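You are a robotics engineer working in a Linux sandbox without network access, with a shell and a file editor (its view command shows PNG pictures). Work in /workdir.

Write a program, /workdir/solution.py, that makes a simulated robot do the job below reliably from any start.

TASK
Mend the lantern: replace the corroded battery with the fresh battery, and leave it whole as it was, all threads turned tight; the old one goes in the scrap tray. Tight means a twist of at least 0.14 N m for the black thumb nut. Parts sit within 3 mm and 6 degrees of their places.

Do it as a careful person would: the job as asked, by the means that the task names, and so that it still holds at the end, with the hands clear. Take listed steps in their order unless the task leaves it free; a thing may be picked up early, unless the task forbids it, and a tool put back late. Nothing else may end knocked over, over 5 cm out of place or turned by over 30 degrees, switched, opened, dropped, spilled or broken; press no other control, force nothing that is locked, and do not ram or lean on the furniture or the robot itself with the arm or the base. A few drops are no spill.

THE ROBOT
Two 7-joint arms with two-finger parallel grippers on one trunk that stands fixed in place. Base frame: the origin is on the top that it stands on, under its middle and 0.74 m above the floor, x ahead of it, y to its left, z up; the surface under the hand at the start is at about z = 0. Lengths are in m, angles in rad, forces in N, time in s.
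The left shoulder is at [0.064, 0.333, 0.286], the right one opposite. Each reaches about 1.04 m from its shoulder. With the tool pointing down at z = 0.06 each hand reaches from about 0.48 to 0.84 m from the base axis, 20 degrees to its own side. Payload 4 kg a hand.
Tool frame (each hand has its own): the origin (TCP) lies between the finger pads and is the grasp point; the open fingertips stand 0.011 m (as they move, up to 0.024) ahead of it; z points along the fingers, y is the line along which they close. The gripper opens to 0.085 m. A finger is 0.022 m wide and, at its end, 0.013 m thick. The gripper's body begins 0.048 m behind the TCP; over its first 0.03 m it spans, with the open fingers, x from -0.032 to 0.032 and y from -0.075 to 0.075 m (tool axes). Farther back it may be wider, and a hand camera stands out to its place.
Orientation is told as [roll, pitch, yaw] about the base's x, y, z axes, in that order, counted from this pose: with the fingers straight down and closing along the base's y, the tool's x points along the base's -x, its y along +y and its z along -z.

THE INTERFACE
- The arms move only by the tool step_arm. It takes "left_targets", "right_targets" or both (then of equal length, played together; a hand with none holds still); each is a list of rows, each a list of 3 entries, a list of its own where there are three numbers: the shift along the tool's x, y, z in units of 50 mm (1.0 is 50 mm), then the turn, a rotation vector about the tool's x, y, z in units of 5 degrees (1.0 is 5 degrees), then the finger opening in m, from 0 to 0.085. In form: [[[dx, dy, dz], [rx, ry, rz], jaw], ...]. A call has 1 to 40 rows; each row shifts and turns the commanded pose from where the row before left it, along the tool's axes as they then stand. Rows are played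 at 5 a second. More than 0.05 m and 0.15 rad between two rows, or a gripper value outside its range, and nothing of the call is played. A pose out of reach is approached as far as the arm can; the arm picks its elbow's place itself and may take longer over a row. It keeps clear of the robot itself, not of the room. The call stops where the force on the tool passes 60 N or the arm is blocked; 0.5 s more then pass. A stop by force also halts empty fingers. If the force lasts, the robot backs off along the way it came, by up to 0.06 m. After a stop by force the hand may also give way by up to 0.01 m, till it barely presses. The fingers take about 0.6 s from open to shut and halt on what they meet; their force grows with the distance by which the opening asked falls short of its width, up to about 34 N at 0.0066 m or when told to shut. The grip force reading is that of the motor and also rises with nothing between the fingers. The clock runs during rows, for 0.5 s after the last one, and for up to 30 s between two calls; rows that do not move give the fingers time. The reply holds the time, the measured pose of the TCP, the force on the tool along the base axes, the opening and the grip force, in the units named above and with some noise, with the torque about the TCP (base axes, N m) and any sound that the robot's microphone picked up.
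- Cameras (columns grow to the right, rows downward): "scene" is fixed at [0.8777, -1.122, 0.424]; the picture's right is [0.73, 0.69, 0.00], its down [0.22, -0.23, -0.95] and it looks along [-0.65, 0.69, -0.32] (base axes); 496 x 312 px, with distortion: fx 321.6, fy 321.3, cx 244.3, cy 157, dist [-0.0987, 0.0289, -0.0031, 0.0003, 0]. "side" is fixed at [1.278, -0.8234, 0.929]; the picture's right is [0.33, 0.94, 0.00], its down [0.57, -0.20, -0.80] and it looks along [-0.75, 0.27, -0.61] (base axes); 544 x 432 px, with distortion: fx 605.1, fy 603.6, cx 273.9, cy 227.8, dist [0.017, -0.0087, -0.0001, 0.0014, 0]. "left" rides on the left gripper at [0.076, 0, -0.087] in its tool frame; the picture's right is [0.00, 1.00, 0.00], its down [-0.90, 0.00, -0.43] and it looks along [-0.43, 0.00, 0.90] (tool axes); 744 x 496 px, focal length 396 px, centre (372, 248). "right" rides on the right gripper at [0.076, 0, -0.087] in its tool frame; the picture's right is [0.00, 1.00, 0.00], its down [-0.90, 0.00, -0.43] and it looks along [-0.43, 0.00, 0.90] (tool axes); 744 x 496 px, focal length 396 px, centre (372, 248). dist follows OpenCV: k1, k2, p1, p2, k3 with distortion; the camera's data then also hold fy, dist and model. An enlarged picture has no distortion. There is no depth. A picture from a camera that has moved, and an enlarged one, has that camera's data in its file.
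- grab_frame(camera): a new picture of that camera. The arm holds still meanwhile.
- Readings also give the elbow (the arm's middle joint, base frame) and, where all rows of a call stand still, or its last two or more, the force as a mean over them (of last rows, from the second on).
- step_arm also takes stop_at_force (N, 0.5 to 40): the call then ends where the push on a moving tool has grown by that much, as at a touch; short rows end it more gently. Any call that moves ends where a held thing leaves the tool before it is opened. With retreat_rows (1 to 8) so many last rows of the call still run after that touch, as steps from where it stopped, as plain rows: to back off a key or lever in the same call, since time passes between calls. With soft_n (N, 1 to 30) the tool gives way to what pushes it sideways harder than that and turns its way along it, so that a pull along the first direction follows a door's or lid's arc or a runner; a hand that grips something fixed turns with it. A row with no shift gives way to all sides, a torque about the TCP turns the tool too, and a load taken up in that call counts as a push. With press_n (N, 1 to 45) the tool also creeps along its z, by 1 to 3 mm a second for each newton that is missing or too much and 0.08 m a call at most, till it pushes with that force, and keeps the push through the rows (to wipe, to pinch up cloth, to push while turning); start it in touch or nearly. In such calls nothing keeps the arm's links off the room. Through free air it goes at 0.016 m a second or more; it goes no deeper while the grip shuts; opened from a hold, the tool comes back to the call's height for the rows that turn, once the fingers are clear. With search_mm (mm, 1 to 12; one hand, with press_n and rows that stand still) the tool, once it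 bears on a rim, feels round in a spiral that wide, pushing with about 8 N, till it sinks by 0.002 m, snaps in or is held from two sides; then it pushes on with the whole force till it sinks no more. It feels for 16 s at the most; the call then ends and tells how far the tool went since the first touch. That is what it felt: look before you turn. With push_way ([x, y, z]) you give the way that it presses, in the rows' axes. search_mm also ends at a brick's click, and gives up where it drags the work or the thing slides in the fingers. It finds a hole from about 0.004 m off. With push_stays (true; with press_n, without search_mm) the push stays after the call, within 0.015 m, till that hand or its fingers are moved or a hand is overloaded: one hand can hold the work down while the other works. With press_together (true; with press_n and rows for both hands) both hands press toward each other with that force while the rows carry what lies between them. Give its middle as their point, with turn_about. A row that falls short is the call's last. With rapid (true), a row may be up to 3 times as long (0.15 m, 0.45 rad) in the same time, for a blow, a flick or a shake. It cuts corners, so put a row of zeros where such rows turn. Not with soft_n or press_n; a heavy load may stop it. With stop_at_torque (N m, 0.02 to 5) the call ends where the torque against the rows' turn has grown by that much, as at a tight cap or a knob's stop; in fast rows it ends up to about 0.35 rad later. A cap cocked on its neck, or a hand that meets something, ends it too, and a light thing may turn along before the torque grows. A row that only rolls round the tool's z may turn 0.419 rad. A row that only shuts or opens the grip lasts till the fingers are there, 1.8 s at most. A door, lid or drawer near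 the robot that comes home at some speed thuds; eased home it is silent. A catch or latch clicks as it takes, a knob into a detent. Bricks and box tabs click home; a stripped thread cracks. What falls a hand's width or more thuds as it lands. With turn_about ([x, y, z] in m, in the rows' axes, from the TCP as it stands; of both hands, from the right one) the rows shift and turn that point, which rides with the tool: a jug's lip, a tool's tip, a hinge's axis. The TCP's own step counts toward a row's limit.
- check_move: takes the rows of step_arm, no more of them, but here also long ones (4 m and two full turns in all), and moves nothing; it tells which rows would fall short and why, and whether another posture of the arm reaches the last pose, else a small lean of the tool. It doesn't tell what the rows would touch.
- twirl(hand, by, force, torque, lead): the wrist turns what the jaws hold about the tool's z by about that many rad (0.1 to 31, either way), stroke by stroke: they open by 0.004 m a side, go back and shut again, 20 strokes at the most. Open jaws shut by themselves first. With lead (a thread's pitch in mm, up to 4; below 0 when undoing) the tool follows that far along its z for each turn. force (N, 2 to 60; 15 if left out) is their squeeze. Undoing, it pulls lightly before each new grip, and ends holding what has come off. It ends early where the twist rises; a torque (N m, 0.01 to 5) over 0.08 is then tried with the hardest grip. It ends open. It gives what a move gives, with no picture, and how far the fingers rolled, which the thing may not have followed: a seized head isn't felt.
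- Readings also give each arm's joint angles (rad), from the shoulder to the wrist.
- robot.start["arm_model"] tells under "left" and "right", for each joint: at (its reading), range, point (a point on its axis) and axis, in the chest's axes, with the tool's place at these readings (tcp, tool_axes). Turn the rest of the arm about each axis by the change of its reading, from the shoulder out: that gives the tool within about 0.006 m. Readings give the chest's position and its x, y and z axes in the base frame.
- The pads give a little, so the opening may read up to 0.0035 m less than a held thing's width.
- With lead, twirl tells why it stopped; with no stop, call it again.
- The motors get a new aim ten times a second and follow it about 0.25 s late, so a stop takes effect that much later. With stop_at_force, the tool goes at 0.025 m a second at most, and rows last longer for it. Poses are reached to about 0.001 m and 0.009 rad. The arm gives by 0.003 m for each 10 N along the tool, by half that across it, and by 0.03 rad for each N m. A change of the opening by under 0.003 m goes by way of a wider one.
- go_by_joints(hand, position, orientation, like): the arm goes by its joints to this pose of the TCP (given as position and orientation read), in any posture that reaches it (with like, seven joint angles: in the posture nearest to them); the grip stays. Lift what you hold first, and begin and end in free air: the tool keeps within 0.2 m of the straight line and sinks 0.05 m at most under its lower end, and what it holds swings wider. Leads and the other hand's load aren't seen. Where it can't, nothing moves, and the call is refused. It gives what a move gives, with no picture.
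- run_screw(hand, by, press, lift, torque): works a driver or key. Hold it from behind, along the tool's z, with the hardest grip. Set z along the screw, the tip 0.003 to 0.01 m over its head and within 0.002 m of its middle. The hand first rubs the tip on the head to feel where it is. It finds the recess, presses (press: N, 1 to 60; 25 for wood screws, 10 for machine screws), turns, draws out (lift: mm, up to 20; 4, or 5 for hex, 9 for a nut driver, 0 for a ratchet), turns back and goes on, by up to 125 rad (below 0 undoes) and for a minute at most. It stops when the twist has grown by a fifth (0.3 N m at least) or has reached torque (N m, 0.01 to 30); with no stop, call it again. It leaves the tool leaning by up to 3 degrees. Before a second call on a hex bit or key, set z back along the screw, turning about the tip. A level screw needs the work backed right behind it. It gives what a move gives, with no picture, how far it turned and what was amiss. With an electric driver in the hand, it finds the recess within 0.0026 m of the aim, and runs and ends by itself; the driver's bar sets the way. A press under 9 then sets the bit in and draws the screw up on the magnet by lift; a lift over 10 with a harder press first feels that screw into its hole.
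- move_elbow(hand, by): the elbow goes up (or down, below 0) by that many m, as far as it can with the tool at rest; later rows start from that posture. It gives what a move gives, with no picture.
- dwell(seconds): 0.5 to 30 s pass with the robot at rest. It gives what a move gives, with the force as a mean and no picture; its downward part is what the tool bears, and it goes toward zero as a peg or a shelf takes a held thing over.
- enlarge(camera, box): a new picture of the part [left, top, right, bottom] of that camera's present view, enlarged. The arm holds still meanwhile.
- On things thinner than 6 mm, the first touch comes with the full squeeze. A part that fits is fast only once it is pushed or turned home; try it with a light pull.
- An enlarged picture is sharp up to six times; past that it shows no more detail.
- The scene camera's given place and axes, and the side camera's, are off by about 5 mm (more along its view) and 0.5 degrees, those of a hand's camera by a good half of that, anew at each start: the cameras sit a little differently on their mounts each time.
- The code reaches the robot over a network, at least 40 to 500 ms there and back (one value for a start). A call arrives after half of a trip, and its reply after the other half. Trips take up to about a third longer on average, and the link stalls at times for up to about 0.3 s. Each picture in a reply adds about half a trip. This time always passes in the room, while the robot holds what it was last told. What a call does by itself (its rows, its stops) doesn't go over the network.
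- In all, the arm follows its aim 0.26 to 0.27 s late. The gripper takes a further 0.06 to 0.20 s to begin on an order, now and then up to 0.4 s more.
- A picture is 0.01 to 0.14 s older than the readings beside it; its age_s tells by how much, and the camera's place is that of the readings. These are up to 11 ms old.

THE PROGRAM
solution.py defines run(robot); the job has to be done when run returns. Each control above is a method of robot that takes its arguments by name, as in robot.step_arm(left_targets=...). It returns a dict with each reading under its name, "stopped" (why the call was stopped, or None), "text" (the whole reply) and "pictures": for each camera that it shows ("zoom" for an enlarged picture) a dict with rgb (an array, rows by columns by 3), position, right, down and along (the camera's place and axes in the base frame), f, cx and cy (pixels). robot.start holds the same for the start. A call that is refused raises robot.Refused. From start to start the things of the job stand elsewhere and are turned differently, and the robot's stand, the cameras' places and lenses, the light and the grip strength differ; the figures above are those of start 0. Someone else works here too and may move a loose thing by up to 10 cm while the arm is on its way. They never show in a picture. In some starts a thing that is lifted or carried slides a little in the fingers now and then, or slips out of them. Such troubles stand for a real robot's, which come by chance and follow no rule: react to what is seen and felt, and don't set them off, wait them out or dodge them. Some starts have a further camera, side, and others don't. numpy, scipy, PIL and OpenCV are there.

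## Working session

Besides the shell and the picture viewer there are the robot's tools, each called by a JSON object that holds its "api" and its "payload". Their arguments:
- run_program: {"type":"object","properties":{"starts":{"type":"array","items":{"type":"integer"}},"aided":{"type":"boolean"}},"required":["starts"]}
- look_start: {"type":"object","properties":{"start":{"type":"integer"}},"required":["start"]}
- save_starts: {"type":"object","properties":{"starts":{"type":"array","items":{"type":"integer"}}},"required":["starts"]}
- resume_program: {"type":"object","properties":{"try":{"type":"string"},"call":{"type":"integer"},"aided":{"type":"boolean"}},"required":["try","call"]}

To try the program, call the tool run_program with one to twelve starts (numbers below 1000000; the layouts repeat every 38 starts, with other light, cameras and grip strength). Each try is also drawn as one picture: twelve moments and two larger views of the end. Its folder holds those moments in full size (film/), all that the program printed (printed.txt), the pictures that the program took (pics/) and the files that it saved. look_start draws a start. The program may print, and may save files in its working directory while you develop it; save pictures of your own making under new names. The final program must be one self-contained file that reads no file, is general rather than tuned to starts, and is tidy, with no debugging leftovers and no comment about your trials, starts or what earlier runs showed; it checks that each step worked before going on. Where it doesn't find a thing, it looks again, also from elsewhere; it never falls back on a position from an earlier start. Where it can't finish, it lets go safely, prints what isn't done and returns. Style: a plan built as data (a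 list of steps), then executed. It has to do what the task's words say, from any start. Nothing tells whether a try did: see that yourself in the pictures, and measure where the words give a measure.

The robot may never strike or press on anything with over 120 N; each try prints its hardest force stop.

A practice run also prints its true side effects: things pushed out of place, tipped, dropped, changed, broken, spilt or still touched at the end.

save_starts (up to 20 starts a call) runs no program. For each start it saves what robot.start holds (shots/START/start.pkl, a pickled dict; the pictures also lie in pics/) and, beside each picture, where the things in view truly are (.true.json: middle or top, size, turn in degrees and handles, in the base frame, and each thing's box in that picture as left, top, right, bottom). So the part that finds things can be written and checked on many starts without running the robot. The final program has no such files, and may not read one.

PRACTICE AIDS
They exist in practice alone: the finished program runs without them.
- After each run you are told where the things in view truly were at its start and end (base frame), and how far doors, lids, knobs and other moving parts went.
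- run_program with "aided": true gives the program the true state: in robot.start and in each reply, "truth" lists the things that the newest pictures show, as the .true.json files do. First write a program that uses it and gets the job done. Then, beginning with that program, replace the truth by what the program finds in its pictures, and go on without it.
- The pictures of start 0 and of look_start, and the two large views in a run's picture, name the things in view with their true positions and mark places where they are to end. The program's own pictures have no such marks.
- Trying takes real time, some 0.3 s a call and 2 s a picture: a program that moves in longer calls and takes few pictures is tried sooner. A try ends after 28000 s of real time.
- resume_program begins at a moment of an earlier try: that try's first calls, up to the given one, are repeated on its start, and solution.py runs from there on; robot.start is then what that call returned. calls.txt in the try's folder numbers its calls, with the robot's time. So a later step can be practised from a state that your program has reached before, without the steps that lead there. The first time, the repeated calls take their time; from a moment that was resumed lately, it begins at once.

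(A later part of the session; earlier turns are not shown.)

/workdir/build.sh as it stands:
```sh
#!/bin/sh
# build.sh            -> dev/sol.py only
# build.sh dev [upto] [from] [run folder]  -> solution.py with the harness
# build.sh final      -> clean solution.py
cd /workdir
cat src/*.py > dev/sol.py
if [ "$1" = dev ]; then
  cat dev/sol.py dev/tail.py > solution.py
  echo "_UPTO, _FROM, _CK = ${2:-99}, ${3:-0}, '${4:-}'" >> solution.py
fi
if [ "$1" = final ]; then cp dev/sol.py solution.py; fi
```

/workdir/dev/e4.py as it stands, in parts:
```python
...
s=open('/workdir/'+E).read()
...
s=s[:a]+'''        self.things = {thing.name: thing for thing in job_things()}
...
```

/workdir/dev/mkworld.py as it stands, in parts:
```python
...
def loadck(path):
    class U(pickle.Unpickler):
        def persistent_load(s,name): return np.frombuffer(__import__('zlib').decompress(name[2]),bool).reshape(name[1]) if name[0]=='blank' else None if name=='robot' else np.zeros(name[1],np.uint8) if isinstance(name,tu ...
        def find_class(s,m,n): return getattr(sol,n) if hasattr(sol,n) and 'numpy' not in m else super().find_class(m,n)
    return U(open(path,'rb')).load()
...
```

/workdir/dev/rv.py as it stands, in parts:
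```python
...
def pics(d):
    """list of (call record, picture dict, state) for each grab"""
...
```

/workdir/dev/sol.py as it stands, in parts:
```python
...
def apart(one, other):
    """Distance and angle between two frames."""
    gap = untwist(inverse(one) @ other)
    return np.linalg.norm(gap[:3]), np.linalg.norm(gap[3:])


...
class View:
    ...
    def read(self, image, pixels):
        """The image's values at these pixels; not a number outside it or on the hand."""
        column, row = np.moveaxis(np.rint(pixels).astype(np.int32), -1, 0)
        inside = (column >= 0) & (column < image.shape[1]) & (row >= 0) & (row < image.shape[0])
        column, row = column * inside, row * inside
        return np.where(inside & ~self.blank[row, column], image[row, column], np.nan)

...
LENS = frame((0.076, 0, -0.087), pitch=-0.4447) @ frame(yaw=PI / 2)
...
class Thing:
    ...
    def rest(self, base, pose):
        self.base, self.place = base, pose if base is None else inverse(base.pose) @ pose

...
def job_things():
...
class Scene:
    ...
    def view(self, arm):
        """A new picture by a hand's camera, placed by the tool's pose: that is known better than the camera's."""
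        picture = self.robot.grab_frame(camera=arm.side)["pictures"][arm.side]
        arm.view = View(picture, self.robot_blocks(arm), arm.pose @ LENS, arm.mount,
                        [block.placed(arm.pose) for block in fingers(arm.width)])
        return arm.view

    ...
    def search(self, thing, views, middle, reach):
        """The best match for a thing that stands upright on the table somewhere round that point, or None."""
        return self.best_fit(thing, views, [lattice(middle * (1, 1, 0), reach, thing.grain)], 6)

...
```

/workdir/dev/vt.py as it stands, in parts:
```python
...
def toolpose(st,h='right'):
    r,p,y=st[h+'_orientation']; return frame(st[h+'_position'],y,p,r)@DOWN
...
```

```bash
cd /workdir; sed -n 1,300p src/g_job.py
```

```text
# ---------------------------------------------------------------- the job

NUDGES = [(0, 0), (-0.0015, 0), (0.0015, 0)]
PITCH = 0.0008
NUT_HELD, NUT_LOOSE = 0.018, 0.032
TIGHT = 0.22


class Job:
    """The steps of the plan, and the skills that they are made of. A step that raises Trouble can be done again."""

    def __init__(self, robot):
        self.robot, self.scene = robot, Scene(robot)
        self.planner = Planner(self.scene)
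        self.lantern, self.tray, self.things = self.scene.lantern, self.scene.tray, self.scene.things
        self.overviews, self.lost, self.origin = [], [], None

    # -- moving about

    def move(self, arm, goal):
        distance, angle = apart(arm.pose, goal)
        if distance < 0.02 and angle < 0.2:
            return arm.go(goal)
        if arm.jaw > SLIM and not self.scene.riders(arm):
            arm.grip(SLIM)
        for _ in range(5):
            route = self.planner.route(arm, goal, now=True)
            if route is None:
                break
            try:
                for pose, joints in route:
                    arm.swing(joints)
                return
            except self.robot.Refused:
                self.planner.barred_swings.append((arm.pose, pose))
        self.planner.barred_poses.append((arm, goal))
        raise Trouble("the arm found no way")

    def stow(self, arm):
        home = arm.chain.forward(arm.home)[0]
        if apart(arm.pose, home)[0] > 0.02:
            self.move(arm, home)

    def travel(self, arm, goal):
        self.stow(self.scene.other(arm))
        self.move(arm, goal)

    # -- looking

    def find_table(self):
        scene = self.scene
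        self.overviews = [scene.view(arm) for arm in scene.arms]
        self.overviews += [View(self.robot.grab_frame(camera=name)["pictures"][name], scene.robot_blocks())
                           for name in self.robot.start["pictures"] if name not in ("left", "right")]
        scene.find_table(self.overviews)
        for arm in scene.arms:
            self.planner.allot(arm)

    def scan(self):
        """Takes pictures from above that together show the table as far as the arms reach."""
        scene, views = self.scene, []
        cells = lattice(np.zeros(3), 1, 0.05)
        cells = cells[[min(arm.chain.radius(cell) for arm in scene.arms) < 0.7 for cell in cells]]
        unseen = np.ones(len(cells), bool)
        while len(views) < 7:
            wanted = cells[unseen & scene.on_table(cells, 0.02)]
            offers = [(share * len(wanted) - 8 * (arm is not self.planner.worker), share * len(wanted), arm, pose)
                      for arm in scene.arms if len(wanted)
                      for share, pose in itertools.islice(self.planner.overlooks(arm, wanted, self.overviews), 1)]
            _, gain, arm, pose = max(offers, key=lambda offer: offer[0], default=(0, 0, None, None))
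            if gain < 12:
                break
            self.travel(arm, pose)
            views.append(scene.view(arm))
            self.overviews.append(views[-1])
            unseen &= ~(views[-1].shows(cells, scene.solids()) & (np.linalg.norm(cells - views[-1].eye, axis=1) < 0.75))
        return views

    def find(self, *names):
        """Searches the whole table for things."""
        views, missing = self.scan(), []
        if self.planner.ground is UNEXPLORED:
            self.scene.find_table(self.overviews)
        for thing in (self.things[name] for name in names):
            matches = [self.scene.search(thing, [view], np.zeros(3), 1) for view in views]
            best = max(filter(None, matches), key=lambda match: match.worth, default=None)
            if best is None:
                missing.append(thing.name)
            else:
                thing.rest(None, best.pose)
        if missing:
            raise Trouble(f"the {missing[0]} is not to be seen")

    def survey(self):
        self.find(*(name for name in ("tray", "lantern", "leaflet", "fresh battery") if not self.things[name].known))
        self.planner.ground = FLOOR

    def close_views(self, thing, count, arm=None):
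        """Takes pictures of a thing from near by, each from another side, and hands out those taken so far."""
        arms, views = [arm] if arm else sorted(self.scene.arms, key=lambda each: (
            each is not self.planner.worker, each.chain.radius(thing.pose[:3, 3]))), []
        for _ in range(count):
            offers = ((each, pose) for each in arms for share, pose in itertools.islice(
                self.planner.viewpoints(each, thing, [view.eye for view in views]), 1) if share > 0.3)
            arm, pose = next(offers, (None, None))
            if arm is None:
                return
            self.travel(arm, pose)
            views.append(self.scene.view(arm))
            yield views

    def look_at(self, thing, arm=None):
        """Looks at a thing closely, from as many sides as it takes, and then all over the table."""
        if not any(self.scene.sight(thing, views[-1:]).good for views in self.close_views(thing, 3, arm)):
            self.find(thing.bearers[-1].name)
            if thing.base is not None:
                self.lost.append(thing)
            raise Trouble(f"the {thing.name} was not where it had been")

    def hunt(self, thing):
        """Looks for a thing that has fallen: near by from two sides at a time, and then all over the table."""
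        if not any(len(views) > 1 and self.scene.trace(thing, views[-2:]) for views in self.close_views(thing, 4)):
            self.find(thing.name)

    def calibrate(self, arm, thing):
        """Fits the mount of a hand's camera to pictures of a thing from all sides; tells whether they agree."""
        model, views, arm.mount = self.scene.model(thing), [], None
        middle, top = thing.pose[:3, 3], as_balls(model)[:, 2].max()
        for roll, rise in ((-2.1, 0.08), (-0.7, 0.16), (0.7, 0.08), (2.1, 0.16)):
            poses = [arm.chain.upright(spot + (top + rise) * UP, roll) for spot in lattice(middle, 0.09, 0.03)]
            for share, pose in itertools.islice(self.planner.vantages(
                    arm, poses, middle[None] + top * UP, lambda pose: np.linalg.norm(pose[:2, 3] - middle[:2])), 1):
                if share:
                    self.travel(arm, pose)
                    views.append(self.scene.view(arm))
        if len(views) > 1:
            match = Match(model, thing.pose, views, self.scene.solids(thing), reaches=(24, 14, 8, 4, 3, 3))
            if match.share > 0.7:
                thing.rest(thing.base, match.pose)
                arm.mount = match.mount
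        return arm.mount is not None

    def find_contacts(self):
        """Finds out which way round the battery and its bar lie in the open lantern."""
        bar, old, fresh = (self.things[name] for name in ("bar", "corroded battery", "fresh battery"))
        self.look_at(self.lantern, self.planner.worker)
        view = self.planner.worker.view
        fits = [Match(BAR, self.lantern.pose @ frame(yaw=turn) @ bar.seat, [view], []) for turn in BOTH_WAYS]
        if fits[0].good == fits[1].good:
            raise Trouble("the bar is not to be seen")
        for thing in (bar, old, fresh):
            thing.seat = frame(yaw=PI * fits[1].good) @ thing.seat
        bar.place, old.place = bar.seat, old.seat

    # -- taking and putting

    def expect(self, thing, pose, play):
        distance, angle = apart(pose, thing.pose)
        if distance > play or angle > 0.15:
            raise Trouble(f"the {thing.name} has moved")

    def hover_over(self, thing, arm, grip):
        """Brings a hand over a thing, and makes sure that it is still there."""
        planned = thing.pose
        self.travel(arm, hover(planned @ grip, thing.base))
        if not self.scene.sight(thing, [self.scene.view(arm)]).good:
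            self.look_at(thing)
            self.expect(thing, planned, 0.012)
            self.travel(arm, hover(planned @ grip, thing.base))
        self.expect(thing, planned, 0.012)

    def reach_for(self, thing, arm, grip):
        """Brings the open fingers round a thing, and watches it on the way."""
        self.hover_over(thing, arm, grip)
        arm.grip(thing.opening)
        depth = as_balls(self.scene.model(thing))[:, 2].max() - grip[2, 3] + 0.04
        for height, play, within in ((depth, 0.012, 0.001), (0, 0.004, 0.0007)):
            planned, goal = thing.pose, shifted(thing.pose @ grip, height * UP)
            arm.line(goal, 0.005, stop_at_force=3)
            if self.scene.sight(thing, [self.scene.view(arm)]).absent or apart(arm.pose, goal)[0] > 0.004:
                raise Trouble(f"the fingers do not get round the {thing.name}")
            self.expect(thing, planned, play)
            arm.settle(shifted(thing.pose @ grip, height * UP), within)

    def check_grip(self, thing, arm):
        if not arm.holds(thing.width):
            raise Trouble(f"the {thing.name} is not between the fingers")

    def take(self, thing, arm, grip, lift=None):
        if arm.mount is None and not thing.round:
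            self.calibrate(arm, thing.bearers[-1])
        base = thing.base
        threaded = thing.blocks is NUT and base is self.lantern and np.hypot(*(thing.place - thing.seat)[:2, 3]) < 0.006
        if threaded:
            grip = inverse(thing.pose) @ arm.chain.upright((thing.pose @ grip)[:3, 3], -SWEEP)
        self.reach_for(thing, arm, grip)
        arm.grip(thing.width - 0.009)
        self.check_grip(thing, arm)
        if threaded:
            self.unscrew(thing, arm)
        turn = heading(inverse(thing.pose) @ arm.pose @ DOWN) if thing.round else 0
        thing.rest(arm, thing.pose @ frame(yaw=turn))
        thing.place[1, 3] = 0
        thing.gripped, start = thing.place, arm.pose
        if base is self.lantern:
            stuck = arm.line(shifted(start, thing.mouth * UP), 0.005, stop_at_force=thing.weight + 3)
            self.check_grip(thing, arm)
            if stuck:
                arm.touch(arm.pose[2, 3] - start[2, 3], force=thing.weight + 6)
                self.release(thing, base)
                self.lost.append(thing)
                raise Trouble(f"the {thing.name} sticks")
        arm.go(hover(start, base) if lift is None else shifted(start, lift * UP), step=0.01)
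        self.check_grip(thing, arm)
        self.scene.sight_held(thing)

    def slide(self, thing):
        """Presses on a thing with the shut fingers, and slides it over the table to where a hand gets round it."""
        way = self.planner.slide(thing)
        if way is None:
            raise Trouble(f"no hand gets at the {thing.name}")
        arm, press, goal = way
        self.hover_over(thing, arm, press)
        arm.grip(0)
        arm.go(shifted(thing.pose @ press, 0.01 * UP), step=0.005, stop_at_force=3)
        if not arm.touch(0.02):
            raise Trouble(f"the {thing.name} is not under the fingers")
        force, before = 8 + 2 * thing.weight, arm.pose
        arm.press(0.01, force)
        arm.line(shifted(arm.pose, goal[:3, 3] - thing.pose[:3, 3]), 0.004, press_n=force, push_way=arm.downward)
        thing.rest(None, shifted(thing.pose, (arm.pose - before)[:3, 3] * (1, 1, 0)))
        arm.play(arm.relax() + arm.rise(0.02))
        self.lift_clear(arm)
        self.look_at(thing)

    def pick_up(self, thing, takers):
        way = self.planner.first_grip(thing, takers)
        for remedy in (self.look_at, self.slide) if thing.base is None else (self.look_at,):
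            if way is None:
                remedy(thing)
                way = self.planner.first_grip(thing, takers)
        if way is None:
            raise Trouble(f"no hand gets at the {thing.name}")
        self.take(thing, *way)

    def set_down(self, thing, goal):
        """Lowers the held thing by feel till it stands; it may hang lower in the fingers than it seems."""
        arm = thing.base
        above = shifted(goal, min(thing.pose[2, 3] - goal[2, 3], 0.03) * UP)
        arm.go(above @ inverse(thing.place), step=0.005, stop_at_force=3)
        met = arm.touch(thing.pose[2, 3] - goal[2, 3] + 0.01)
        self.check_grip(thing, arm)
        if not met or thing.pose[2, 3] > goal[2, 3] + 0.022:
            raise Trouble(f"the {thing.name} does not come to stand")

    def insert(self, thing):
        """Lets the held part sink into its seat; feels round for the way in where it catches."""
        arm, goal, slack = thing.base, self.lantern.pose @ thing.seat, min(thing.mouth / 5, 0.006)
        if thing.round:
            goal = frame(goal[:3, 3], heading(thing.pose))
        arm.go(shifted(goal, (thing.mouth + 0.005) * UP) @ inverse(thing.place), step=0.005, stop_at_force=3)
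        self.scene.sight_held(thing)
        for nudge in NUDGES:
            self.scene.confirm(self.lantern, arm.view)
            arm.settle(goal @ frame((*nudge, thing.mouth)) @ inverse(thing.place))
            arm.press(thing.mouth + 0.003)
            for feel in (False, True):
                if feel:
                    arm.feel_round()
                    arm.press(thing.pose[2, 3] - goal[2, 3] + 0.003)
                self.check_grip(thing, arm)
                if thing.pose[2, 3] - goal[2, 3] > slack:
                    self.scene.sight_held(thing)
                if abs(thing.pose[2, 3] - goal[2, 3]) < slack and arm.force[2] > 1.5 - thing.weight:
                    return
        raise Trouble(f"the {thing.name} does not go down to its place")

    def release(self, thing, base):
        arm, pose = thing.base, thing.pose
        arm.grip(thing.opening)
        thing.stand(base, pose)
        arm.go(shifted(arm.pose, 0.04 * UP), step=0.005, stop_at_force=6)
        arm.go(hover(shifted(arm.pose, -0.04 * UP), base), step=0.01)

    def put(self, thing, base, place):
        """Puts the held thing on the table or in another thing, at a pose given in the frame of that."""
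        arm, goal = thing.base, place if base is None else base.pose @ place
        self.travel(arm, hover(goal @ inverse(thing.place), base))
        self.check_grip(thing, arm)
        self.scene.sight_held(thing)
        if base is not None:
            self.scene.confirm(base, arm.view)
        if base is not self.lantern:
            self.set_down(thing, goal)
        elif thing.blocks is NUT:
            self.screw_on(thing, arm)
        else:
            self.insert(thing)
```

```bash
cd /workdir; sed -n 301,600p src/g_job.py; cat dev/tail.py
```

```text
        self.release(thing, base)

    def set_aside(self, thing, takers):
        arm, grip = thing.base, inverse(thing.gripped)
        place = self.planner.parking(thing, arm, grip, takers or [(0, arm, grip)])
        if place is None:
            raise Trouble(f"there is no free place for the {thing.name}")
        self.put(thing, None, place)

    def bring(self, thing, base, places):
        """Brings a thing to one of these places in a base, by way of the table if no one grip serves both ends."""
        planner = self.planner
        self.look_at(base, planner.worker if base is self.lantern else None)
        for _ in range(4):
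            goals = [base.pose @ place for place in places]
            ends = planner.options(thing, base, goals)
            takers = [(0, arm, grip) for _, arm, grip, _ in ends]
            if not thing.held:
                self.pick_up(thing, takers)
            arm, grip = thing.base, inverse(thing.place)
            if thing.blocks is NUT:
                goals = [frame(goals[0][:3, 3], heading(arm.chain.upright(goals[0][:3, 3], SWEEP) @ thing.place))]
            elif thing.round:
                goals = [goals[0] @ frame(yaw=yaw) for yaw in PAST_THE_STUDS]
            suited = arm is planner.worker and any(np.less(apart(grip, hold), (0.005, 0.1)).all() for hold in thing.grips)
            ways = planner.options(thing, base, goals, [(0, arm, grip)])
            if ways and (suited or base is not self.lantern):
                return self.put(thing, base, inverse(base.pose) @ ways[0][3])
            self.set_aside(thing, takers)
        raise Trouble(f"no grip takes the {thing.name} to the {base.name}")

    def haul(self, goal):
        """Carries the closed lantern by its handle, low over the table."""
        lantern = self.lantern
        way = self.planner.haul(goal, self.planner.options(lantern, None, [lantern.pose]))
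        if way is None:
            raise Trouble("there is no way to carry the lantern")
        arm, grip, lift = way
        self.take(lantern, arm, grip, lift)
        arm.go(shifted(goal, lift * UP) @ inverse(lantern.place), step=0.008, stop_at_force=8)
        self.check_grip(lantern, arm)
        self.set_down(lantern, goal)
        self.release(lantern, None)

    # -- threads

    def on_thread(self, arm):
        """Pulls lightly on the nut in the fingers; tells whether the thread holds it."""
        start = arm.pose[2, 3]
        for _ in range(8):
            arm.play(arm.rise(0.0012 + GIVE * max(arm.force[2], 0)) + arm.still(3))
            if arm.force[2] < -2.5:
                return True
            if arm.pose[2, 3] > start + 0.0025:
                return False
        raise Trouble("the hand does not rise")

    def unscrew(self, nut, arm):
        """Turns the gripped nut, stroke by stroke, till a light pull lifts it."""
        offset, start = inverse(arm.pose) @ nut.pose, arm.pose
        arm.play(arm.still(2), press_n=8)
        arm.play(arm.roll(0.8, 0.1), press_n=8)
        arm.play(arm.relax() + arm.roll(2 * SWEEP - 0.8) + arm.still(2))
        for stroke in range(1, 25):
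            self.check_grip(nut, arm)
            if not self.on_thread(arm):
                nut.rest(nut.base, shifted(arm.pose, (0, 0, -offset[2, 3])) @ DOWN)
                return arm.grip(nut.width - 0.009)
            self.regrip(arm, shifted(start, min(stroke * PITCH * SWEEP / PI, 0.005) * UP), -SWEEP)
            arm.play(arm.still() + arm.roll(2 * SWEEP) + arm.still(2))
        raise Trouble("the nut does not come off")

    def regrip(self, arm, pose, roll):
        """Opens the fingers a little, goes to the place of that pose and rolls back. The next row shuts them."""
        arm.jaw = NUT_LOOSE
        shift = (inverse(arm.pose) @ pose)[:3, 3]
        arm.play(arm.still() + arm.relax() + [arm.row(shift)] + arm.roll(roll - arm.rolled))
        arm.jaw = NUT_HELD

    def screw_on(self, nut, arm):
        """Starts the held nut on its stud and runs it down till it meets the hood."""
        arm.go(at_height(arm.pose, nut.seat[2, 3] + nut.mouth + 0.005 + nut.place[2, 3]), step=0.005, stop_at_force=3)
        self.scene.sight_held(nut)
        planned = self.lantern.pose
        self.scene.sight(self.lantern, [arm.view])
        self.expect(self.lantern, planned, 0.008)
        seat = (self.lantern.pose @ nut.seat)[:3, 3]
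        arm.settle(frame(seat + nut.mouth * UP, heading(nut.pose)) @ inverse(nut.place))
        arm.press(nut.mouth + 0.003, 4)
        landed = nut.pose[2, 3]
        if landed > seat[2] + 0.0055:
            arm.feel_round()
        self.check_grip(nut, arm)
        if nut.pose[2, 3] < landed - 0.004:
            raise Trouble("the nut went down beside its stud")
        arm.play(arm.roll(-2 * SWEEP), press_n=4)
        if not self.on_thread(arm):
            raise Trouble("the nut did not take the thread")
        nut.rest(self.lantern, self.lantern.pose @ nut.seat)
        self.run_down(nut, arm, 0.0045)
        nut.rest(arm, nut.pose)

    def run_down(self, nut, arm, gap):
        """Turns a nut that has about this far to go, stroke by stroke, till the twist rises."""
        lowest = at_height(arm.pose, (nut.pose @ nut.grips[0])[2, 3])
        for stroke in range(20):
            self.regrip(arm, shifted(lowest, max(gap - stroke * PITCH * SWEEP / PI, 0) * UP), SWEEP)
            stopped = arm.play(arm.still() + arm.roll(-2 * SWEEP), stop_at_torque=0.12)
            self.check_grip(nut, arm)
            if stopped:
                return
        raise Trouble("the nut does not come down on the hood")

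    def tighten(self, name):
        """Turns a nut to the torque, and takes a new grip to feel that it stays there."""
        nut, arm = self.things[name], self.planner.worker
        grip = inverse(nut.pose) @ arm.chain.upright(nut.pose[:3, 3] + 0.0295 * UP, 1.0)
        self.reach_for(nut, arm, grip)
        for _ in range(6):
            arm.grip(0)
            self.check_grip(nut, arm)
            arm.play(arm.still(2), press_n=10)
            before = arm.pose
            stopped = arm.play(arm.roll(-0.9, 0.03), press_n=10, stop_at_torque=TIGHT)
            arm.grip(nut.opening)
            if stopped and apart(before, arm.pose)[1] < 0.06:
                return arm.go(hover(arm.pose, self.lantern), step=0.01)
            if not stopped:
                self.run_down(nut, arm, 0.002)
                self.regrip(arm, at_height(arm.pose, (nut.pose @ grip)[2, 3]), 1.0)
        raise Trouble("the nut does not get tight")

    # -- steps

    def make_room(self):
        """Chooses the working arm, and carries the lantern to where that gets at all of it."""
        self.look_at(self.lantern)
        if self.origin is None:
            self.origin = self.lantern.pose
        self.planner.worker, goal = self.planner.workplace()
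        if goal is not None:
            self.haul(goal)

    def true_up(self):
        if not self.calibrate(self.planner.worker, self.lantern):
            self.make_room()
            raise Trouble("the pictures of the lantern do not agree")

    def take_off(self, name):
        part = self.things[name]
        if part.base in (self.lantern, self.tray):
            self.pick_up(part, [])
        if part.held:
            self.set_aside(part, [])

    def scrap(self, name):
        thing = self.things[name]

        def scrapped():
            return thing.base is self.tray and (np.abs(thing.place[:3, 3]) < (0.05, 0.035, 0.012)).all()

        if not scrapped():
            self.bring(thing, self.tray, [frame((0, 0, TRAY_FLOOR), yaw) for yaw in np.arange(12) * PI / 6])
        self.look_at(thing)
        if not scrapped():
            raise Trouble(f"the {name} is not well in the tray")

    def put_in(self, name):
        part = self.things[name]
        if not part.seated:
            self.bring(part, self.lantern, [part.seat])
        if self.scene.sight(part, [self.scene.view(self.planner.worker)]).absent or not part.seated:
            self.lost.append(part)
            raise Trouble(f"the {name} is not seen in its place")

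    def return_lantern(self):
        """Carries the lantern back to where it stood, or as near to that as a hand gets."""
        self.look_at(self.lantern)
        here = self.lantern.pose
        ways = self.planner.options(self.lantern, None, [here])
        for goal in (between(self.origin, here, share) for share in np.linspace(0, 1, 9)):
            if np.less(apart(here, goal), (0.015, 0.15)).all():
                return
            if self.planner.haul(goal, ways):
                return self.haul(goal)

    def clear_hands(self):
        for arm in self.scene.arms:
            self.stow(arm)

    # -- after trouble

    def note_loss(self, thing):
        """Takes a thing that has left the fingers to lie as high as it can, till it has been seen again."""
        x, y, z = thing.pose[:3, 3]
        for base, top in ((self.lantern, 0.181), (self.tray, 0.032), (None, 0.0)):
            if base is None or base is not thing and np.hypot(*(base.pose[:2, 3] - (x, y))) < 0.13:
                thing.rest(None, frame((x, y, min(z, top)), heading(thing.pose)))
                return self.lost.append(thing)

    def lift_clear(self, arm):
        """Takes a hand straight up, with what it holds. The lantern, and a part that sticks, are let go."""
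        for thing in self.scene.riders(arm):
            if not arm.holds(thing.width):
                self.note_loss(thing)
        load = self.scene.riders(arm)
        if not load and arm.jaw < arm.width - 0.002:
            arm.grip(min(arm.width + 0.008, OPEN))
        if self.lantern in load:
            arm.touch(self.lantern.pose[2, 3] + 0.01)
            return self.release(self.lantern, None)
        over_lantern = self.lantern.known and np.hypot(*(arm.pose - self.lantern.pose)[:2, 3]) < 0.17
        height = 0.25 if over_lantern else 0.15
        if arm.pose[2, 3] < height - 0.005:
            stuck = arm.line(at_height(arm.pose, height), 0.005, stop_at_force=5 + sum(thing.weight for thing in load))
            if stuck and load:
                arm.grip(load[0].opening)
                self.note_loss(load[0])
                self.lift_clear(arm)

    def recover(self):
        """Lifts the hands clear, and finds what has been lost."""
        for arm in self.scene.arms:
            self.lift_clear(arm)
        while self.lost:
            self.hunt(self.lost[-1])
            self.lost.pop()

    def let_go(self):
        """Ends the work unfinished: sets down what a hand holds, and takes the hands away."""
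        self.lost.clear()
        for arm in self.scene.arms:
            self.lift_clear(arm)
            for thing in self.scene.riders(arm):
                self.set_aside(thing, [])
        self.clear_hands()


PLAN = [
    ("find the table", Job.find_table),
    ("find the things on it", Job.survey),
    ("make room to work on the lantern", Job.make_room),
    ("true up the hand's camera", Job.true_up),
    ("take off the first nut", Job.take_off, "first nut"),
    ("take off the second nut", Job.take_off, "second nut"),
    ("take off the hood", Job.take_off, "hood"),
    ("take off the globe", Job.take_off, "globe"),
    ("take off the deck", Job.take_off, "deck"),
    ("see which way the battery lies", Job.find_contacts),
    ("take out the bar", Job.take_off, "bar"),
    ("scrap the corroded battery", Job.scrap, "corroded battery"),
    ("put in the fresh battery", Job.put_in, "fresh battery"),
    ("put back the bar", Job.put_in, "bar"),
    ("put back the deck", Job.put_in, "deck"),
    ("put back the globe", Job.put_in, "globe"),
    ("put back the hood", Job.put_in, "hood"),
    ("screw on the second nut", Job.put_in, "second nut"),
    ("screw on the first nut", Job.put_in, "first nut"),
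    ("tighten the first nut", Job.tighten, "first nut"),
    ("tighten the second nut", Job.tighten, "second nut"),
    ("return the lantern to its place", Job.return_lantern),
    ("take the hands away", Job.clear_hands),
]


def attempt(job, words, step, *arguments):
    """Does a step, and again after trouble; tells whether it worked."""
    job.planner.unbar()
    for repeat in range(8):
        try:
            if repeat:
                job.recover()
            step(job, *arguments)
            return True
        except (Trouble, job.robot.Refused) as trouble:
            print(f"To {words}: {trouble}.")
    return False


def run(robot):
    job = Job(robot)
    for index, step in enumerate(PLAN):
        if not attempt(job, *step):
            attempt(job, "let go", Job.let_go)
            print("Not done: " + "; ".join(words for words, *_ in PLAN[index:]) + ".")
            return
    print("The lantern is mended.")


# ================================================================ development harness
import json, os, pickle, sys, time, traceback, zlib
cv2.setNumThreads(1)
_LOG = open("log.txt", "a", buffering=1)
_JS = open("log.jsonl", "a", buffering=1)
_TRUE = {"lantern": "red lantern body", "tray": "scrap tray", "leaflet": "leaflet", "fresh battery": "fresh battery",
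         "corroded battery": "corroded battery", "bar": "yellow hold-down bar", "deck": "white lamp deck",
         "globe": "clear lantern globe", "hood": "red lantern hood", "first nut": "black thumb nut", "second nut": "black thumb nut"}
_S = dict(n=0, t=0.0, truth=[], pic=0, match=None, cpu=time.process_time())


def _log(*a):
    print(*a, file=_LOG)


def _where():
    return ">".join(f.name for f in traceback.extract_stack()[:-2] if f.filename == __file__ and not f.name.startswith("_")
                    and f.name not in ("run", "attempt", "play", "line", "f", "<module>", "<genexpr>"))[-70:]


class _Rec:
    def __init__(s, r):
        s._r, s.start, s.Refused = r, r.start, r.Refused
        _S["truth"] = r.start.get("truth", [])

    def __getattr__(s, n):
        def f(**k):
            t0, cpu = time.time(), time.process_time() - _S["cpu"]
            _S["n"] += 1
            try:
                r = getattr(s._r, n)(**k)
            except s.Refused as e:
                _log("%4d REFUSED %s %s %s" % (_S["n"], n, _where(), str(e)[:200]))
                raise
            finally:
                _S["cpu"] = time.process_time()
            _S["t"] = r.get("time", _S["t"])
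            if r.get("pictures") and "truth" in r:
                _S["truth"] = r["truth"]
            side = k.get("hand") or k.get("camera") or ("left" if "left_targets" in k else "right")
            text = "%4d t%.0f %s %s %s" % (_S["n"], _S["t"], n[:5], side[0], _where())
            if n == "grab_frame":
                _S["pic"] += 1
                text += " pic%d" % _S["pic"]
            else:
                text += " (%.4f %.4f %.4f) y%.2f w%.4f F(%.1f %.1f %.1f)" % (
                    *r[side + "_position"], r[side + "_orientation"][2], r[side + "_grip_width"],
                    *r.get(side + "_mean force", r[side + "_contact_force"]))
                if r.get("stopped"):
                    text += " STOP " + str(r["stopped"])[:110]
                extra = [l for l in r["text"].splitlines() if not l.startswith(("left", "right", "time", "chest", "truth", "head"))]
                if extra and not r.get("stopped"):
                    text += " | " + " ".join(extra)[:200]
            _log(text + (" cpu%.1f" % cpu if cpu > 1 else ""))
            _JS.write(json.dumps(dict(n=_S["n"], call=n, args=k, real=time.time() - t0, where=_where(),
                                      reply={a: b for a, b in r.items() if a != "pictures"}),
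                                 default=lambda o: np.asarray(o).tolist()) + "\n")
            return r
        return f


def _error(thing, pose):
    ts = [t for t in _S["truth"] if t["name"] == _TRUE[thing.name] and "foot_top_z" in t]
    if not ts or pose is None:
        return "(%.4f %.4f %.4f) %.1f" % (*pose[:3, 3], np.degrees(heading(pose))) if pose is not None else "None"
    t = min(ts, key=lambda t: np.linalg.norm(t["centre"][:2] - pose[:2, 3]))
    if thing.name == "leaflet":
        pose = pose @ frame((-0.137, 0.0735, 0))
    off = (pose[:3, 3] - [*t["centre"][:2], t["foot_top_z"][0]]) * 1000
    if thing.name == "bar":
        pose = pose @ frame(yaw=PI / 2)
    turn = (np.degrees(heading(pose)) - t["yaw"] + 90) % 180 - 90
    flip = abs(wrap(heading(pose) - np.radians(t["yaw"]))) > PI / 2
    return "ERR(%.1f %.1f %.1f) %.1f%s tilt %s/%.1f" % (*off, 0 if thing.round else turn, "F" * int(flip), t["tilt"],
                                                         np.degrees(np.arccos(min(pose[2, 2], 1))))


def _stats(m):
    return "None" if m is None else "%s %d/%d doubt %.1f" % ("good" if m.good else "BAD", m.hits, m.shown, m.doubt[:2].max() * 1000)


def _patch(cls, name, after):
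    old = getattr(cls, name)

    def _new(*a, **k):
        r = old(*a, **k)
        after(r, *a, **k)
        return r
    setattr(cls, name, _new)


_patch(Match, "__init__", lambda r, m, *a, **k: _S.update(match=m) if sys._getframe(2).f_code.co_name.startswith("sight") else
       _log("       confirm", _stats(m), np.round(untwist(inverse(a[1]) @ m.pose) * 1000, 1)) if sys._getframe(2).f_code.co_name == "confirm" else
       _log("       match", _stats(m), np.round(untwist(m.mount) * 1000, 1)) if sys._getframe(2).f_code.co_name in ("calibrate",) else None)
_patch(Scene, "sight", lambda r, s, t, *a, **k: _log("       sight", t.name, _stats(r), _error(t, t.pose)))
_patch(Scene, "sight_held", lambda r, s, t, *a, **k: _log("       held", t.name, r.good, _stats(r), _error(t, t.pose),
       "in hand", np.round(t.place[:3, 3] * 1000, 1) if t.held else ""))
_patch(Scene, "search", lambda r, s, t, *a, **k: _log("       search", t.name, _stats(r), _error(t, r.pose) if r else ""))


class _Pickler(pickle.Pickler):
    def persistent_id(s, o):
        if isinstance(o, _Rec):
            return "robot"
        for name in ("LANTERN", "HOOD", "DECK", "GLOBE", "NUT", "BAR", "FRESH", "CORRODED", "TRAY", "LEAFLET", "FLOOR", "UNEXPLORED"):
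            if o is globals().get(name):
                return name
        if isinstance(o, type) and globals().get(o.__name__) is o:
            return o.__name__
        if isinstance(o, np.ndarray) and o.dtype == np.uint8 and o.ndim == 3:
            return ("rgb", o.shape)
        if isinstance(o, np.ndarray) and o.dtype == bool and o.ndim == 2 and o.size > 1e5:
            return ("blank", o.shape, zlib.compress(o.tobytes()))


def _load(path, robot):
    class U(pickle.Unpickler):
        def persistent_load(s, name):
            if name[0] == "blank":
                return np.frombuffer(zlib.decompress(name[2]), bool).reshape(name[1])
            return robot if name == "robot" else np.zeros(name[1], np.uint8) if isinstance(name, tuple) else globals()[name]
    return U(open(path, "rb")).load()


def _traced(index, words, step):
    def _step(job, *a):
        _log("==== %d %s (call %d)" % (index, words, _S["n"]))
        if not os.path.exists("ck%02d.pkl" % index):
            _Pickler(open("ck%02d.pkl" % index, "wb")).dump(job)
        try:
            step(job, *a)
        except Trouble as e:
            _log("!!!! TROUBLE", e, [(f.name, f.lineno) for f in traceback.extract_tb(sys.exc_info()[2])][1:])
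            raise
        finally:
            _S["job"] = job
    return _step


_run = run


def run(robot):
    global PLAN, Job
    t0, robot = time.time(), _Rec(robot)
    PLAN = [(words, _traced(i, words, step), *a) for i, (words, step, *a) in enumerate(PLAN)][_FROM:_UPTO]
    if _CK:
        job = _load("/workdir/runs/%s/ck%02d.pkl" % (_CK, _FROM), robot)
        reply = robot.dwell(seconds=0.5)
        for arm in job.scene.arms:
            arm.note(reply)
        real, Job = Job, lambda _: job
    try:
        _run(robot)
    except Exception:
        _log(traceback.format_exc())
        print(traceback.format_exc()[-900:])
    if "job" in _S:
        if _CK:
            Job = real
        _Pickler(open("ckend.pkl", "wb")).dump(_S["job"])
    print("sim %.0f real %.0f cpu %.0f calls %d pics %d" % (_S["t"], time.time() - t0, time.process_time(), _S["n"], _S["pic"]))
```

```bash
cd /workdir; cat dev/rv.py dev/ck.py dev/ds.py dev/bench.py; cat lg.sh; ls runs | tail -30; df -h . | tail -1
```

```text
"""Views from a run's folder."""
import sys,os
os.environ['OMP_NUM_THREADS']='1'; os.environ['OPENBLAS_NUM_THREADS']='1'
sys.path.insert(0,'/workdir/dev')
from vt import *
import json,glob,geo,time
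from PIL import Image
def rundir(r,s): return '/workdir/runs/%03d_start%d'%(r,s)
def calls(d): return [json.loads(l) for l in open(d+'/log.jsonl')]
def pics(d):
    """list of (call record, picture dict, state) for each grab"""
    C=calls(d); F=sorted(f for f in glob.glob(d+'/pics/*.png') if not os.path.basename(f).startswith('000'))
    st=dict(geo.load(int(d.split('start')[1])%38)); out=[]; k=0
    for c in C:
        st.update(c['reply'])
        if c['call']=='grab_frame':
            p=json.load(open(F[k][:-3]+'json')); p={a:(np.array(b) if isinstance(b,list) else b) for a,b in p.items()}
            p['rgb']=np.array(Image.open(F[k]).convert('RGB')); k+=1
            out.append((c,p,dict(st)))
    return out
def view(x,mount=np.eye(4)):
    c,p,st=x; cam=c['args']['camera']
    if cam not in('left','right'): return View(p)
    return View(p,(),toolpose(st,cam)@LENS,mount,[b.placed(toolpose(st,cam)) for b in fingers(st[cam+"_grip_width"])])
def true(x,name,k=0):
    t=[t for t in x[2]['truth'] if name in t['name'] and 'foot_top_z' in t]
    if len(t)<=k: return None
    t=t[k]; return frame((*t['centre'][:2],t['foot_top_z'][0]),np.radians(t['yaw']))
def anytrue(P,name):
    return next((true(x,name) for x in P if true(x,name) is not None),None)
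from mkworld import *
import sol
from sol import *
np.set_printoptions(suppress=True,linewidth=200,precision=3)
def ck(run,s,k): return loadck(rundir(run,s)+'/ck%s.pkl'%(k if k=='end' else '%02d'%k))
def names(j,arm,*but):
    s=j.scene; idle=s.other(arm)
    out=[t.name+str(i) for t in s.things.values() if t.known and not any(b in (arm,*but) for b in t.bearers) for i,_ in enumerate(t.blocks)]
    return out+['stand%d'%i for i in range(len(s.stand))]+['wall']+['idle%d'%i for i in range(4)]
def why(j,arm,pose,hand,*but):
    q=arm.chain.solve(pose); sp=arm.chain.span(pose)
    if q is None: return 'noIK span %.3f roll %.2f'%(sp,wrap(heading(pose)-arm.chain.bearing(pose[:3,3])))
    g=gaps(j.planner.obstacles(arm,*but),arm.balls(q,hand)); N=names(j,arm,*but)
    return 'span %.3f q7 %.2f post %s '%(sp,q[6],j.planner.posture(arm,pose) is not None)+' '.join('%s %.3f'%(N[i],g[i]) for i in np.argsort(g)[:2])
def whyaccess(j,t):
    for _,arm,grip in j.planner.holds(t,t.base):
        tool=t.pose@grip; but=(t,t.base) if t.base is j.lantern else (t,)
        print(t.name,arm.side,t.pose[:3,3],why(j,arm,tool,hand_balls(t.opening),*but),'|',why(j,arm,hover(tool,t.base),hand_balls(t.opening),*but))
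"""A set of views of one thing with its true pose, from the runs."""
from ck import *
import re
TRUE = {"lantern": "red lantern body", "tray": "scrap tray", "leaflet": "leaflet", "fresh battery": "fresh battery",
         "corroded battery": "corroded battery", "bar": "yellow hold-down bar", "deck": "white lamp deck",
         "globe": "clear lantern globe", "hood": "red lantern hood", "first nut": "black thumb nut", "second nut": "black thumb nut"}
def dataset(runs,name,steps,kinds=('sight','search')):
    for d in sorted(sum([glob.glob('/workdir/runs/%s_start*'%r) for r in runs],[])):
        P={x[0]['n']:x for x in pics(d)}; step=n=None; done=set(); J={}
        for l in open(d+'/log.txt'):
            m=re.match(r'==== (\d+)',l)
            if m: step=int(m.group(1))
            m=re.match(r'\s*(\d+) t\d+ grab_',l)
            if m: n=int(m.group(1))
            if step in steps and n not in done and any(l.strip().startswith(k+' '+name) for k in kinds):
                done.add(n); x=P[n]
                k=max(step,2)
                if k not in J: J[k]=loadck(d+'/ck%02d.pkl'%k)
                j=J[k]; arm=j.scene.arms[x[0]['args']['camera']=='right']
                v=view(x,arm.mount if arm.mount is not None else np.eye(4)); v.trued=arm.mount is not None
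                T=[t for t in x[2]['truth'] if t['name']==TRUE[name] and 'foot_top_z' in t]
                if not T: continue
                t=min(T,key=lambda t:np.linalg.norm(t['centre'][:2]-j.things[name].pose[:2,3]))
                yield dict(d=d,n=n,j=j,v=v,true=frame((*t['centre'][:2],t['foot_top_z'][0]),np.radians(t['yaw'])),line=l.strip(),where=x[0]['where'],tag='%s:%d'%(d.split('start')[1],n))
from ds import *
from multiprocessing import Pool
import collections
STEP={'fresh battery':12,'bar':13,'deck':14,'globe':15,'hood':16,'second nut':17,'first nut':18}
def refresh(j):
    for new in job_things():
        j.things[new.name].blocks=new.blocks; j.things[new.name].grain=new.grain
def work(a):
    d,names,neg=a; cv2.setNumThreads(1); out=[]; rng=np.random.default_rng(1)
    P=pics(d); J={}; steps=[]
    for l in open(d+'/log.txt'):
        m=re.match(r'==== (\d+) .*call (\d+)',l)
        if m: steps.append((int(m.group(2)),int(m.group(1))))
    for x in P:
        n=x[0]['n']; step=max(k for c,k in steps if c<n); w=x[0]['where']
        name=next((k for k,v in STEP.items() if v==step),None)
        if name is None or not('reach_for' in w or 'look_at' in w or 'hunt' in w): continue
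        j=loadck(d+'/ck%02d.pkl'%step); s=j.scene; arm=s.arms[x[0]['args']['camera']=='right']
        v=view(x,arm.mount if arm.mount is not None else np.eye(4)); v.trued=arm.mount is not None
        def truepose(t):
            T=[q for q in x[2]['truth'] if q['name']==TRUE[t.name] and 'foot_top_z' in q]
            if not T: return None
            q=min(T,key=lambda q:np.linalg.norm(q['centre'][:2]-t.pose[:2,3]))
            return frame((*q['centre'][:2],q['foot_top_z'][0]),np.radians(q['yaw']))
        if not neg:
            t=s.things[name]; T=truepose(t)
            if name not in names or T is None or T[2,3]>0.002 or 'reach_for' not in w: continue
            t0=time.time(); m=s.search(t,[v],T[:3,3]+rng.uniform(-0.07,0.07,3),0.15)
            out.append((name,'%s:%d'%(d.split('start')[1],n),m and (np.hypot(*(m.pose-T)[:2,3]),m.hits,m.share,abs(wrap(heading(m.pose)-heading(T)))>2),time.time()-t0))
        elif 'hover_over' in w or 'look_at' in w:
            mid=v.eye+v.pose[:3,2]*v.eye[2]/-v.pose[2,2]
            for k in names:
                t=s.things[k]
                if t.base is not None or np.hypot(*(t.pose[:2,3]-mid[:2]))<0.28 or rng.random()<0.5: continue
                T=truepose(t)
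                if T is not None and np.hypot(*(T[:2,3]-mid[:2]))<0.28: continue
                t0=time.time(); m=s.search(t,[v],mid,0.15)
                out.append((k,'%s:%d'%(d.split('start')[1],n),m and (1,m.hits,m.share,m.pose[:2,3].round(2)),time.time()-t0))
    return out
if __name__=='__main__':
    runs=sys.argv[1].split(','); neg=sys.argv[2]=='neg'; names=sys.argv[3].split(',') if len(sys.argv)>3 else list(STEP)+['lantern','tray']*neg
    ds=sorted(sum([glob.glob('/workdir/runs/%s_start*'%r) for r in runs],[]))
    with Pool(2) as p: R=sum(p.map(work,[(d,names,neg) for d in ds],1),[])
    for k in names:
        r=[x for x in R if x[0]==k]
        if not r: continue
        ok=[x[2] for x in r if x[2] and x[2][0]<0.004]
        print(k,len(r),'ok',len(ok),'share',np.percentile([o[2] for o in ok],[0,10,50]).round(2) if ok else '','hits',min([o[1] for o in ok],default=0),'flips',sum(bool(o[3]) for o in ok) if 'batt' in k else '','t %.1f'%np.mean([x[3] for x in r]),
              '\n   none',[x[1] for x in r if not x[2]] if not neg else '','\n   wrong',['%s %.0fmm %d %.2f'%(x[1],x[2][0]*1000,x[2][1],x[2][2]) for x in r if x[2] and x[2][0]>=0.004])
#!/bin/sh
# lg.sh run start step [lines]
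awk -v s="==== $3 " 'index($0,"====")==1{on=index($0,s)==1} on' runs/$1_start$2/log.txt | sed -E 's/[a-z_>]*>([a-z_]+>[a-z_]+) /\1 /; s/STOP stopped in row ([0-9]+) \([a-z]+ hand\): (.{30}).*/STOP r\1 \2/; s/step_ //; s/go_by/J/' | grep -v "grab_" | cut -c1-150 | head -${4:-70}
026_start25
026_start28
026_start35
026_start36
026_start37
026_start9
027_start11
027_start14
027_start16
027_start17
027_start19
027_start20
027_start24
027_start27
027_start29
027_start30
027_start31
027_start32
028_start39
028_start40
028_start41
028_start42
028_start43
028_start44
028_start45
028_start46
028_start47
028_start48
028_start50
028_start76
/dev/vda        252G  3.6G   78G   5% /
```

```bash
cd /workdir; ./build.sh; cat > dev/surv.py <<'EOF'
from ds import *
from multiprocessing import Pool
def work(d):
    cv2.setNumThreads(1)
    P=pics(d); steps=[]
    for l in open(d+'/log.txt'):
        m=re.match(r'==== (\d+) .*call (\d+)',l)
        if m: steps.append((int(m.group(2)),int(m.group(1))))
    first=[c for c,k in steps if k>=1]
    X=[x for x in P if first[0]<x[0]['n']<=first[1]]
    j=loadck(d+'/ck02.pkl'); s=j.scene
    old=j.overviews
    for new in job_things(): j.things[new.name].blocks=new.blocks
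    views=[]
    for x in X:
        cam=x[0]['args']['camera']
        g=toolpose(x[2],cam)@LENS
        o=min(old,key=lambda v:np.linalg.norm(v.given[:3,3]-g[:3,3]))
        v=view(x,None); v.arms=o.arms; views.append(v)
    names=("tray", "lantern", "leaflet", "fresh battery")
    was={n:j.things[n].pose for n in names}
    for n in names: j.things[n].place=None
    out=d.split('/')[-1]+' %d views: '%len(views)
    for n in names:
        t=j.things[n]; ms=[s.search(t,[v],np.zeros(3),1) for v in views]
        best=max(filter(None,ms),key=lambda m:m.worth,default=None)
        if best is None: out+=' | %s NONE'%n; continue
        t.rest(None,best.pose)
        out+=' | %s %.0fmm %.0fdeg %d/%.2f n%d'%(n[:4],apart(was[n],best.pose)[0]*1000,np.degrees(apart(was[n],best.pose)[1]),best.hits,best.share,sum(m is not None and apart(m.pose,best.pose)[0]<0.02 for m in ms))
        bad=[m for m in ms if m and apart(m.pose,best.pose)[0]>0.03]
        if bad: out+=' (false %s)'%['%d/%.2f'%(m.hits,m.share) for m in bad]
    return out
if __name__=='__main__':
    ds=sorted(sum([glob.glob('/workdir/runs/%s_start*'%r) for r in sys.argv[1].split(',')],[]))
    with Pool(2) as p:
        for o in p.imap(work,ds): print(o,flush=True)
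EOF
cd dev; time python surv.py 028
```

```text
028_start39 5 views:  | tray 0mm 0deg 37/0.84 n2 | lant 0mm 0deg 116/0.85 n1 | leaf 0mm 0deg 68/0.74 n3 | fres 0mm 0deg 36/0.72 n1
028_start40 5 views:  | tray 0mm 0deg 38/1.00 n2 | lant 0mm 0deg 126/0.82 n2 | leaf 0mm 0deg 81/0.89 n2 | fres 0mm 0deg 42/0.82 n2
028_start41 5 views:  | tray 0mm 0deg 45/0.83 n2 | lant 1mm 0deg 155/0.93 n3 | leaf 0mm 0deg 75/0.83 n2 | fres 2mm 0deg 38/0.73 n2
028_start42 5 views:  | tray 0mm 0deg 44/0.98 n2 | lant 1mm 0deg 131/0.90 n3 | leaf 1mm 0deg 68/0.78 n1 | fres 1mm 1deg 39/0.80 n1
028_start43 4 views:  | tray 0mm 0deg 45/0.85 n2 | lant 0mm 0deg 148/0.94 n2 | leaflet NONE | fres 1mm 0deg 46/0.92 n1
028_start44 5 views:  | tray 0mm 0deg 51/1.00 n1 | lant 0mm 0deg 160/0.96 n3 | leaf 0mm 0deg 69/0.93 n2 | fres 2mm 0deg 49/0.94 n2
028_start45 5 views:  | tray 0mm 0deg 48/0.84 n2 | lant 0mm 0deg 141/0.88 n3 | leaf 0mm 0deg 78/0.86 n1 | fres 1mm 0deg 46/0.92 n1
028_start46 5 views:  | tray 0mm 0deg 46/0.84 n2 | lant 0mm 0deg 156/0.89 n2 | leaf 0mm 0deg 52/0.95 n1 | fres 2mm 0deg 47/0.98 n4
028_start47 5 views:  | tray 0mm 0deg 58/1.00 n2 | lant 0mm 0deg 151/0.99 n2 | leaf 0mm 0deg 44/0.92 n2 | fres 1mm 0deg 47/0.90 n3
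028_start48 5 views:  | tray 0mm 0deg 40/0.82 n2 | lant 0mm 0deg 155/0.93 n3 | leaf 0mm 0deg 55/0.68 n1 | fres 1mm 0deg 44/0.92 n1
028_start50 5 views:  | tray 0mm 0deg 42/0.84 n1 | lant 0mm 0deg 139/0.95 n2 | leaf 0mm 0deg 81/0.91 n2 | fres 0mm 0deg 43/0.91 n2
028_start76 5 views:  | tray 0mm 0deg 40/0.83 n2 | lant 0mm 0deg 129/0.93 n2 | leaf 0mm 0deg 75/0.82 n3 | fres 1mm 0deg 41/0.87 n1
real	4m0.462s
user	7m29.755s
sys	0m3.724s
```

```bash
cd /workdir; ./lg.sh 028 43 1 | grep search; grep -h "search leaflet" runs/02[678]_start*/log.txt | grep -v None | awk '{print $4}' | tr '\n' ' '; echo; grep -h "search fresh" runs/02[678]_start*/log.txt | grep -v None | awk '{print $5}' | tr '\n' ' '
```

```text
       search tray good 30/30 doubt 0.6 (0.3806 -0.6028 -0.0000) -77.3
       search tray None 
       search tray good 45/53 doubt 0.3 (0.3805 -0.5921 -0.0000) -77.0
       search tray None 
       search lantern None 
       search lantern good 67/82 doubt 0.5 ERR(1.8 2.8 0.0) 0.6F tilt 0/0.0
       search lantern good 147/156 doubt 0.2 ERR(-1.2 0.8 0.0) 0.3F tilt 0/0.0
       search lantern None 
       search leaflet None 
       search leaflet None 
       search leaflet good 11/16 doubt 1.7 ERR(3.0 5.3 0.0) -2.3 tilt 0/0.0
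       search leaflet None 
       search fresh battery good 45/50 doubt 0.4 ERR(-0.8 -4.4 -0.0) -0.4 tilt 0/0.0
       search fresh battery None 
       search fresh battery None 
       search fresh battery None 
85/96 48/52 65/81 30/37 25/29 34/42 86/95 42/49 70/74 67/78 78/81 31/32 76/83 41/43 73/86 30/32 44/59 80/87 24/33 67/94 17/17 33/38 48/55 61/66 52/63 53/62 49/73 51/56 61/76 13/24 88/98 15/27 33/38 71/93 46/49 45/75 33/43 28/51 50/59 47/51 52/58 81/98 61/68 69/72 75/90 46/56 69/92 56/93 34/39 68/88 80/91 76/90 21/22 79/88 11/16 20/22 68/74 78/91 52/55 30/37 43/48 56/81 81/89 37/42 75/92 59/66 26/28 
42/51 37/48 41/48 37/48 46/51 38/48 53/54 29/36 49/52 38/46 44/52 45/48 92/95 20/29 82/104 39/43 51/54 22/40 48/50 11/11 46/52 48/51 33/38 47/51 44/50 37/45 46/52 41/49 50/54 48/51 31/41 47/52 46/48 43/46 70/82 22/42 55/86 76/89 33/40 48/53 18/34 49/52 48/62 42/52 28/32 58/104 25/48 65/122 41/49 32/52 44/48 47/49 50/88 79/104 17/17 51/52 35/37 36/54 31/49 12/12 46/54 42/53 29/52 48/50 49/52 66/106 92/92 61/78 36/50 25/49 31/44 45/51 85/87 18/21 51/89 70/81 41/49 45/50 38/46 42/52 46/50 32/42 40/45 46/52 34/34 47/48 80/102 56/102 71/95 36/44 47/52 40/49 42/48 72/88 44/47 41/48 42/47 22/31 51/59 
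```

```bash
cd /workdir; awk 'length>120{print FILENAME": "FNR": "$0}' src/*.py; python -m pyflakes dev/sol.py 2>&1 | head; python - <<'EOF'
import ast,re
src=open('dev/sol.py').read()
t=ast.parse(src)
names=set()
for n in ast.walk(t):
    if isinstance(n,(ast.FunctionDef,ast.ClassDef)): names.add(n.name)
    if isinstance(n,ast.Attribute) and isinstance(n.ctx,ast.Store): names.add(n.attr)
for n in t.body:
    if isinstance(n,ast.Assign):
        for x in ast.walk(n.targets[0]):
            if isinstance(x,ast.Name): names.add(x.id)
for n in sorted(names):
    c=len(re.findall(r'\b'+n+r'\b',src))
    if c<2: print('unused',n)
EOF
cat dev/sub.py
```

```text
src/f_planner.py: 221:             if self.route(arm, hover(thing.pose @ grip, thing.base)) and self.parking(thing, arm, grip, takers) is not None:
src/f_planner.py: 281:         costs = 0.3 * np.hypot(*(spots - thing.pose[:3, 3]).T[:2]) + 6 * strains ** 2 + 0.3 * past_post + 0.2 * hemmed_in
src/f_planner.py: 317:                 cost = relays + 0.1 + apart(lantern.pose, pose)[0] + next(p for p, _, most in ROOMINESS if most == limit)
src/g_job.py: 325:             suited = arm is planner.worker and any(np.less(apart(grip, hold), (0.005, 0.1)).all() for hold in thing.grips)
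python3.13: No module named pyflakes
def sub(f,a,b,n=1):
    f='/workdir/'+f
    s=open(f).read(); assert s.count(a)==1 or (n==0 and s.count(a)),(f,s.count(a),a); open(f,'w').write(s.replace(a,b))
A,B,C,D,E,F,G=('src/'+n+'.py' for n in('a_geometry','b_things','c_vision','d_body','e_scene','f_planner','g_job'))
def cut(f,start,end,new):
    s=open('/workdir/'+f).read(); assert s.count(start)==1,(start,s.count(start)); a=s.index(start); b=s.index(end,a) if end else len(s)
    open('/workdir/'+f,'w').write(s[:a]+new+s[b:])
```

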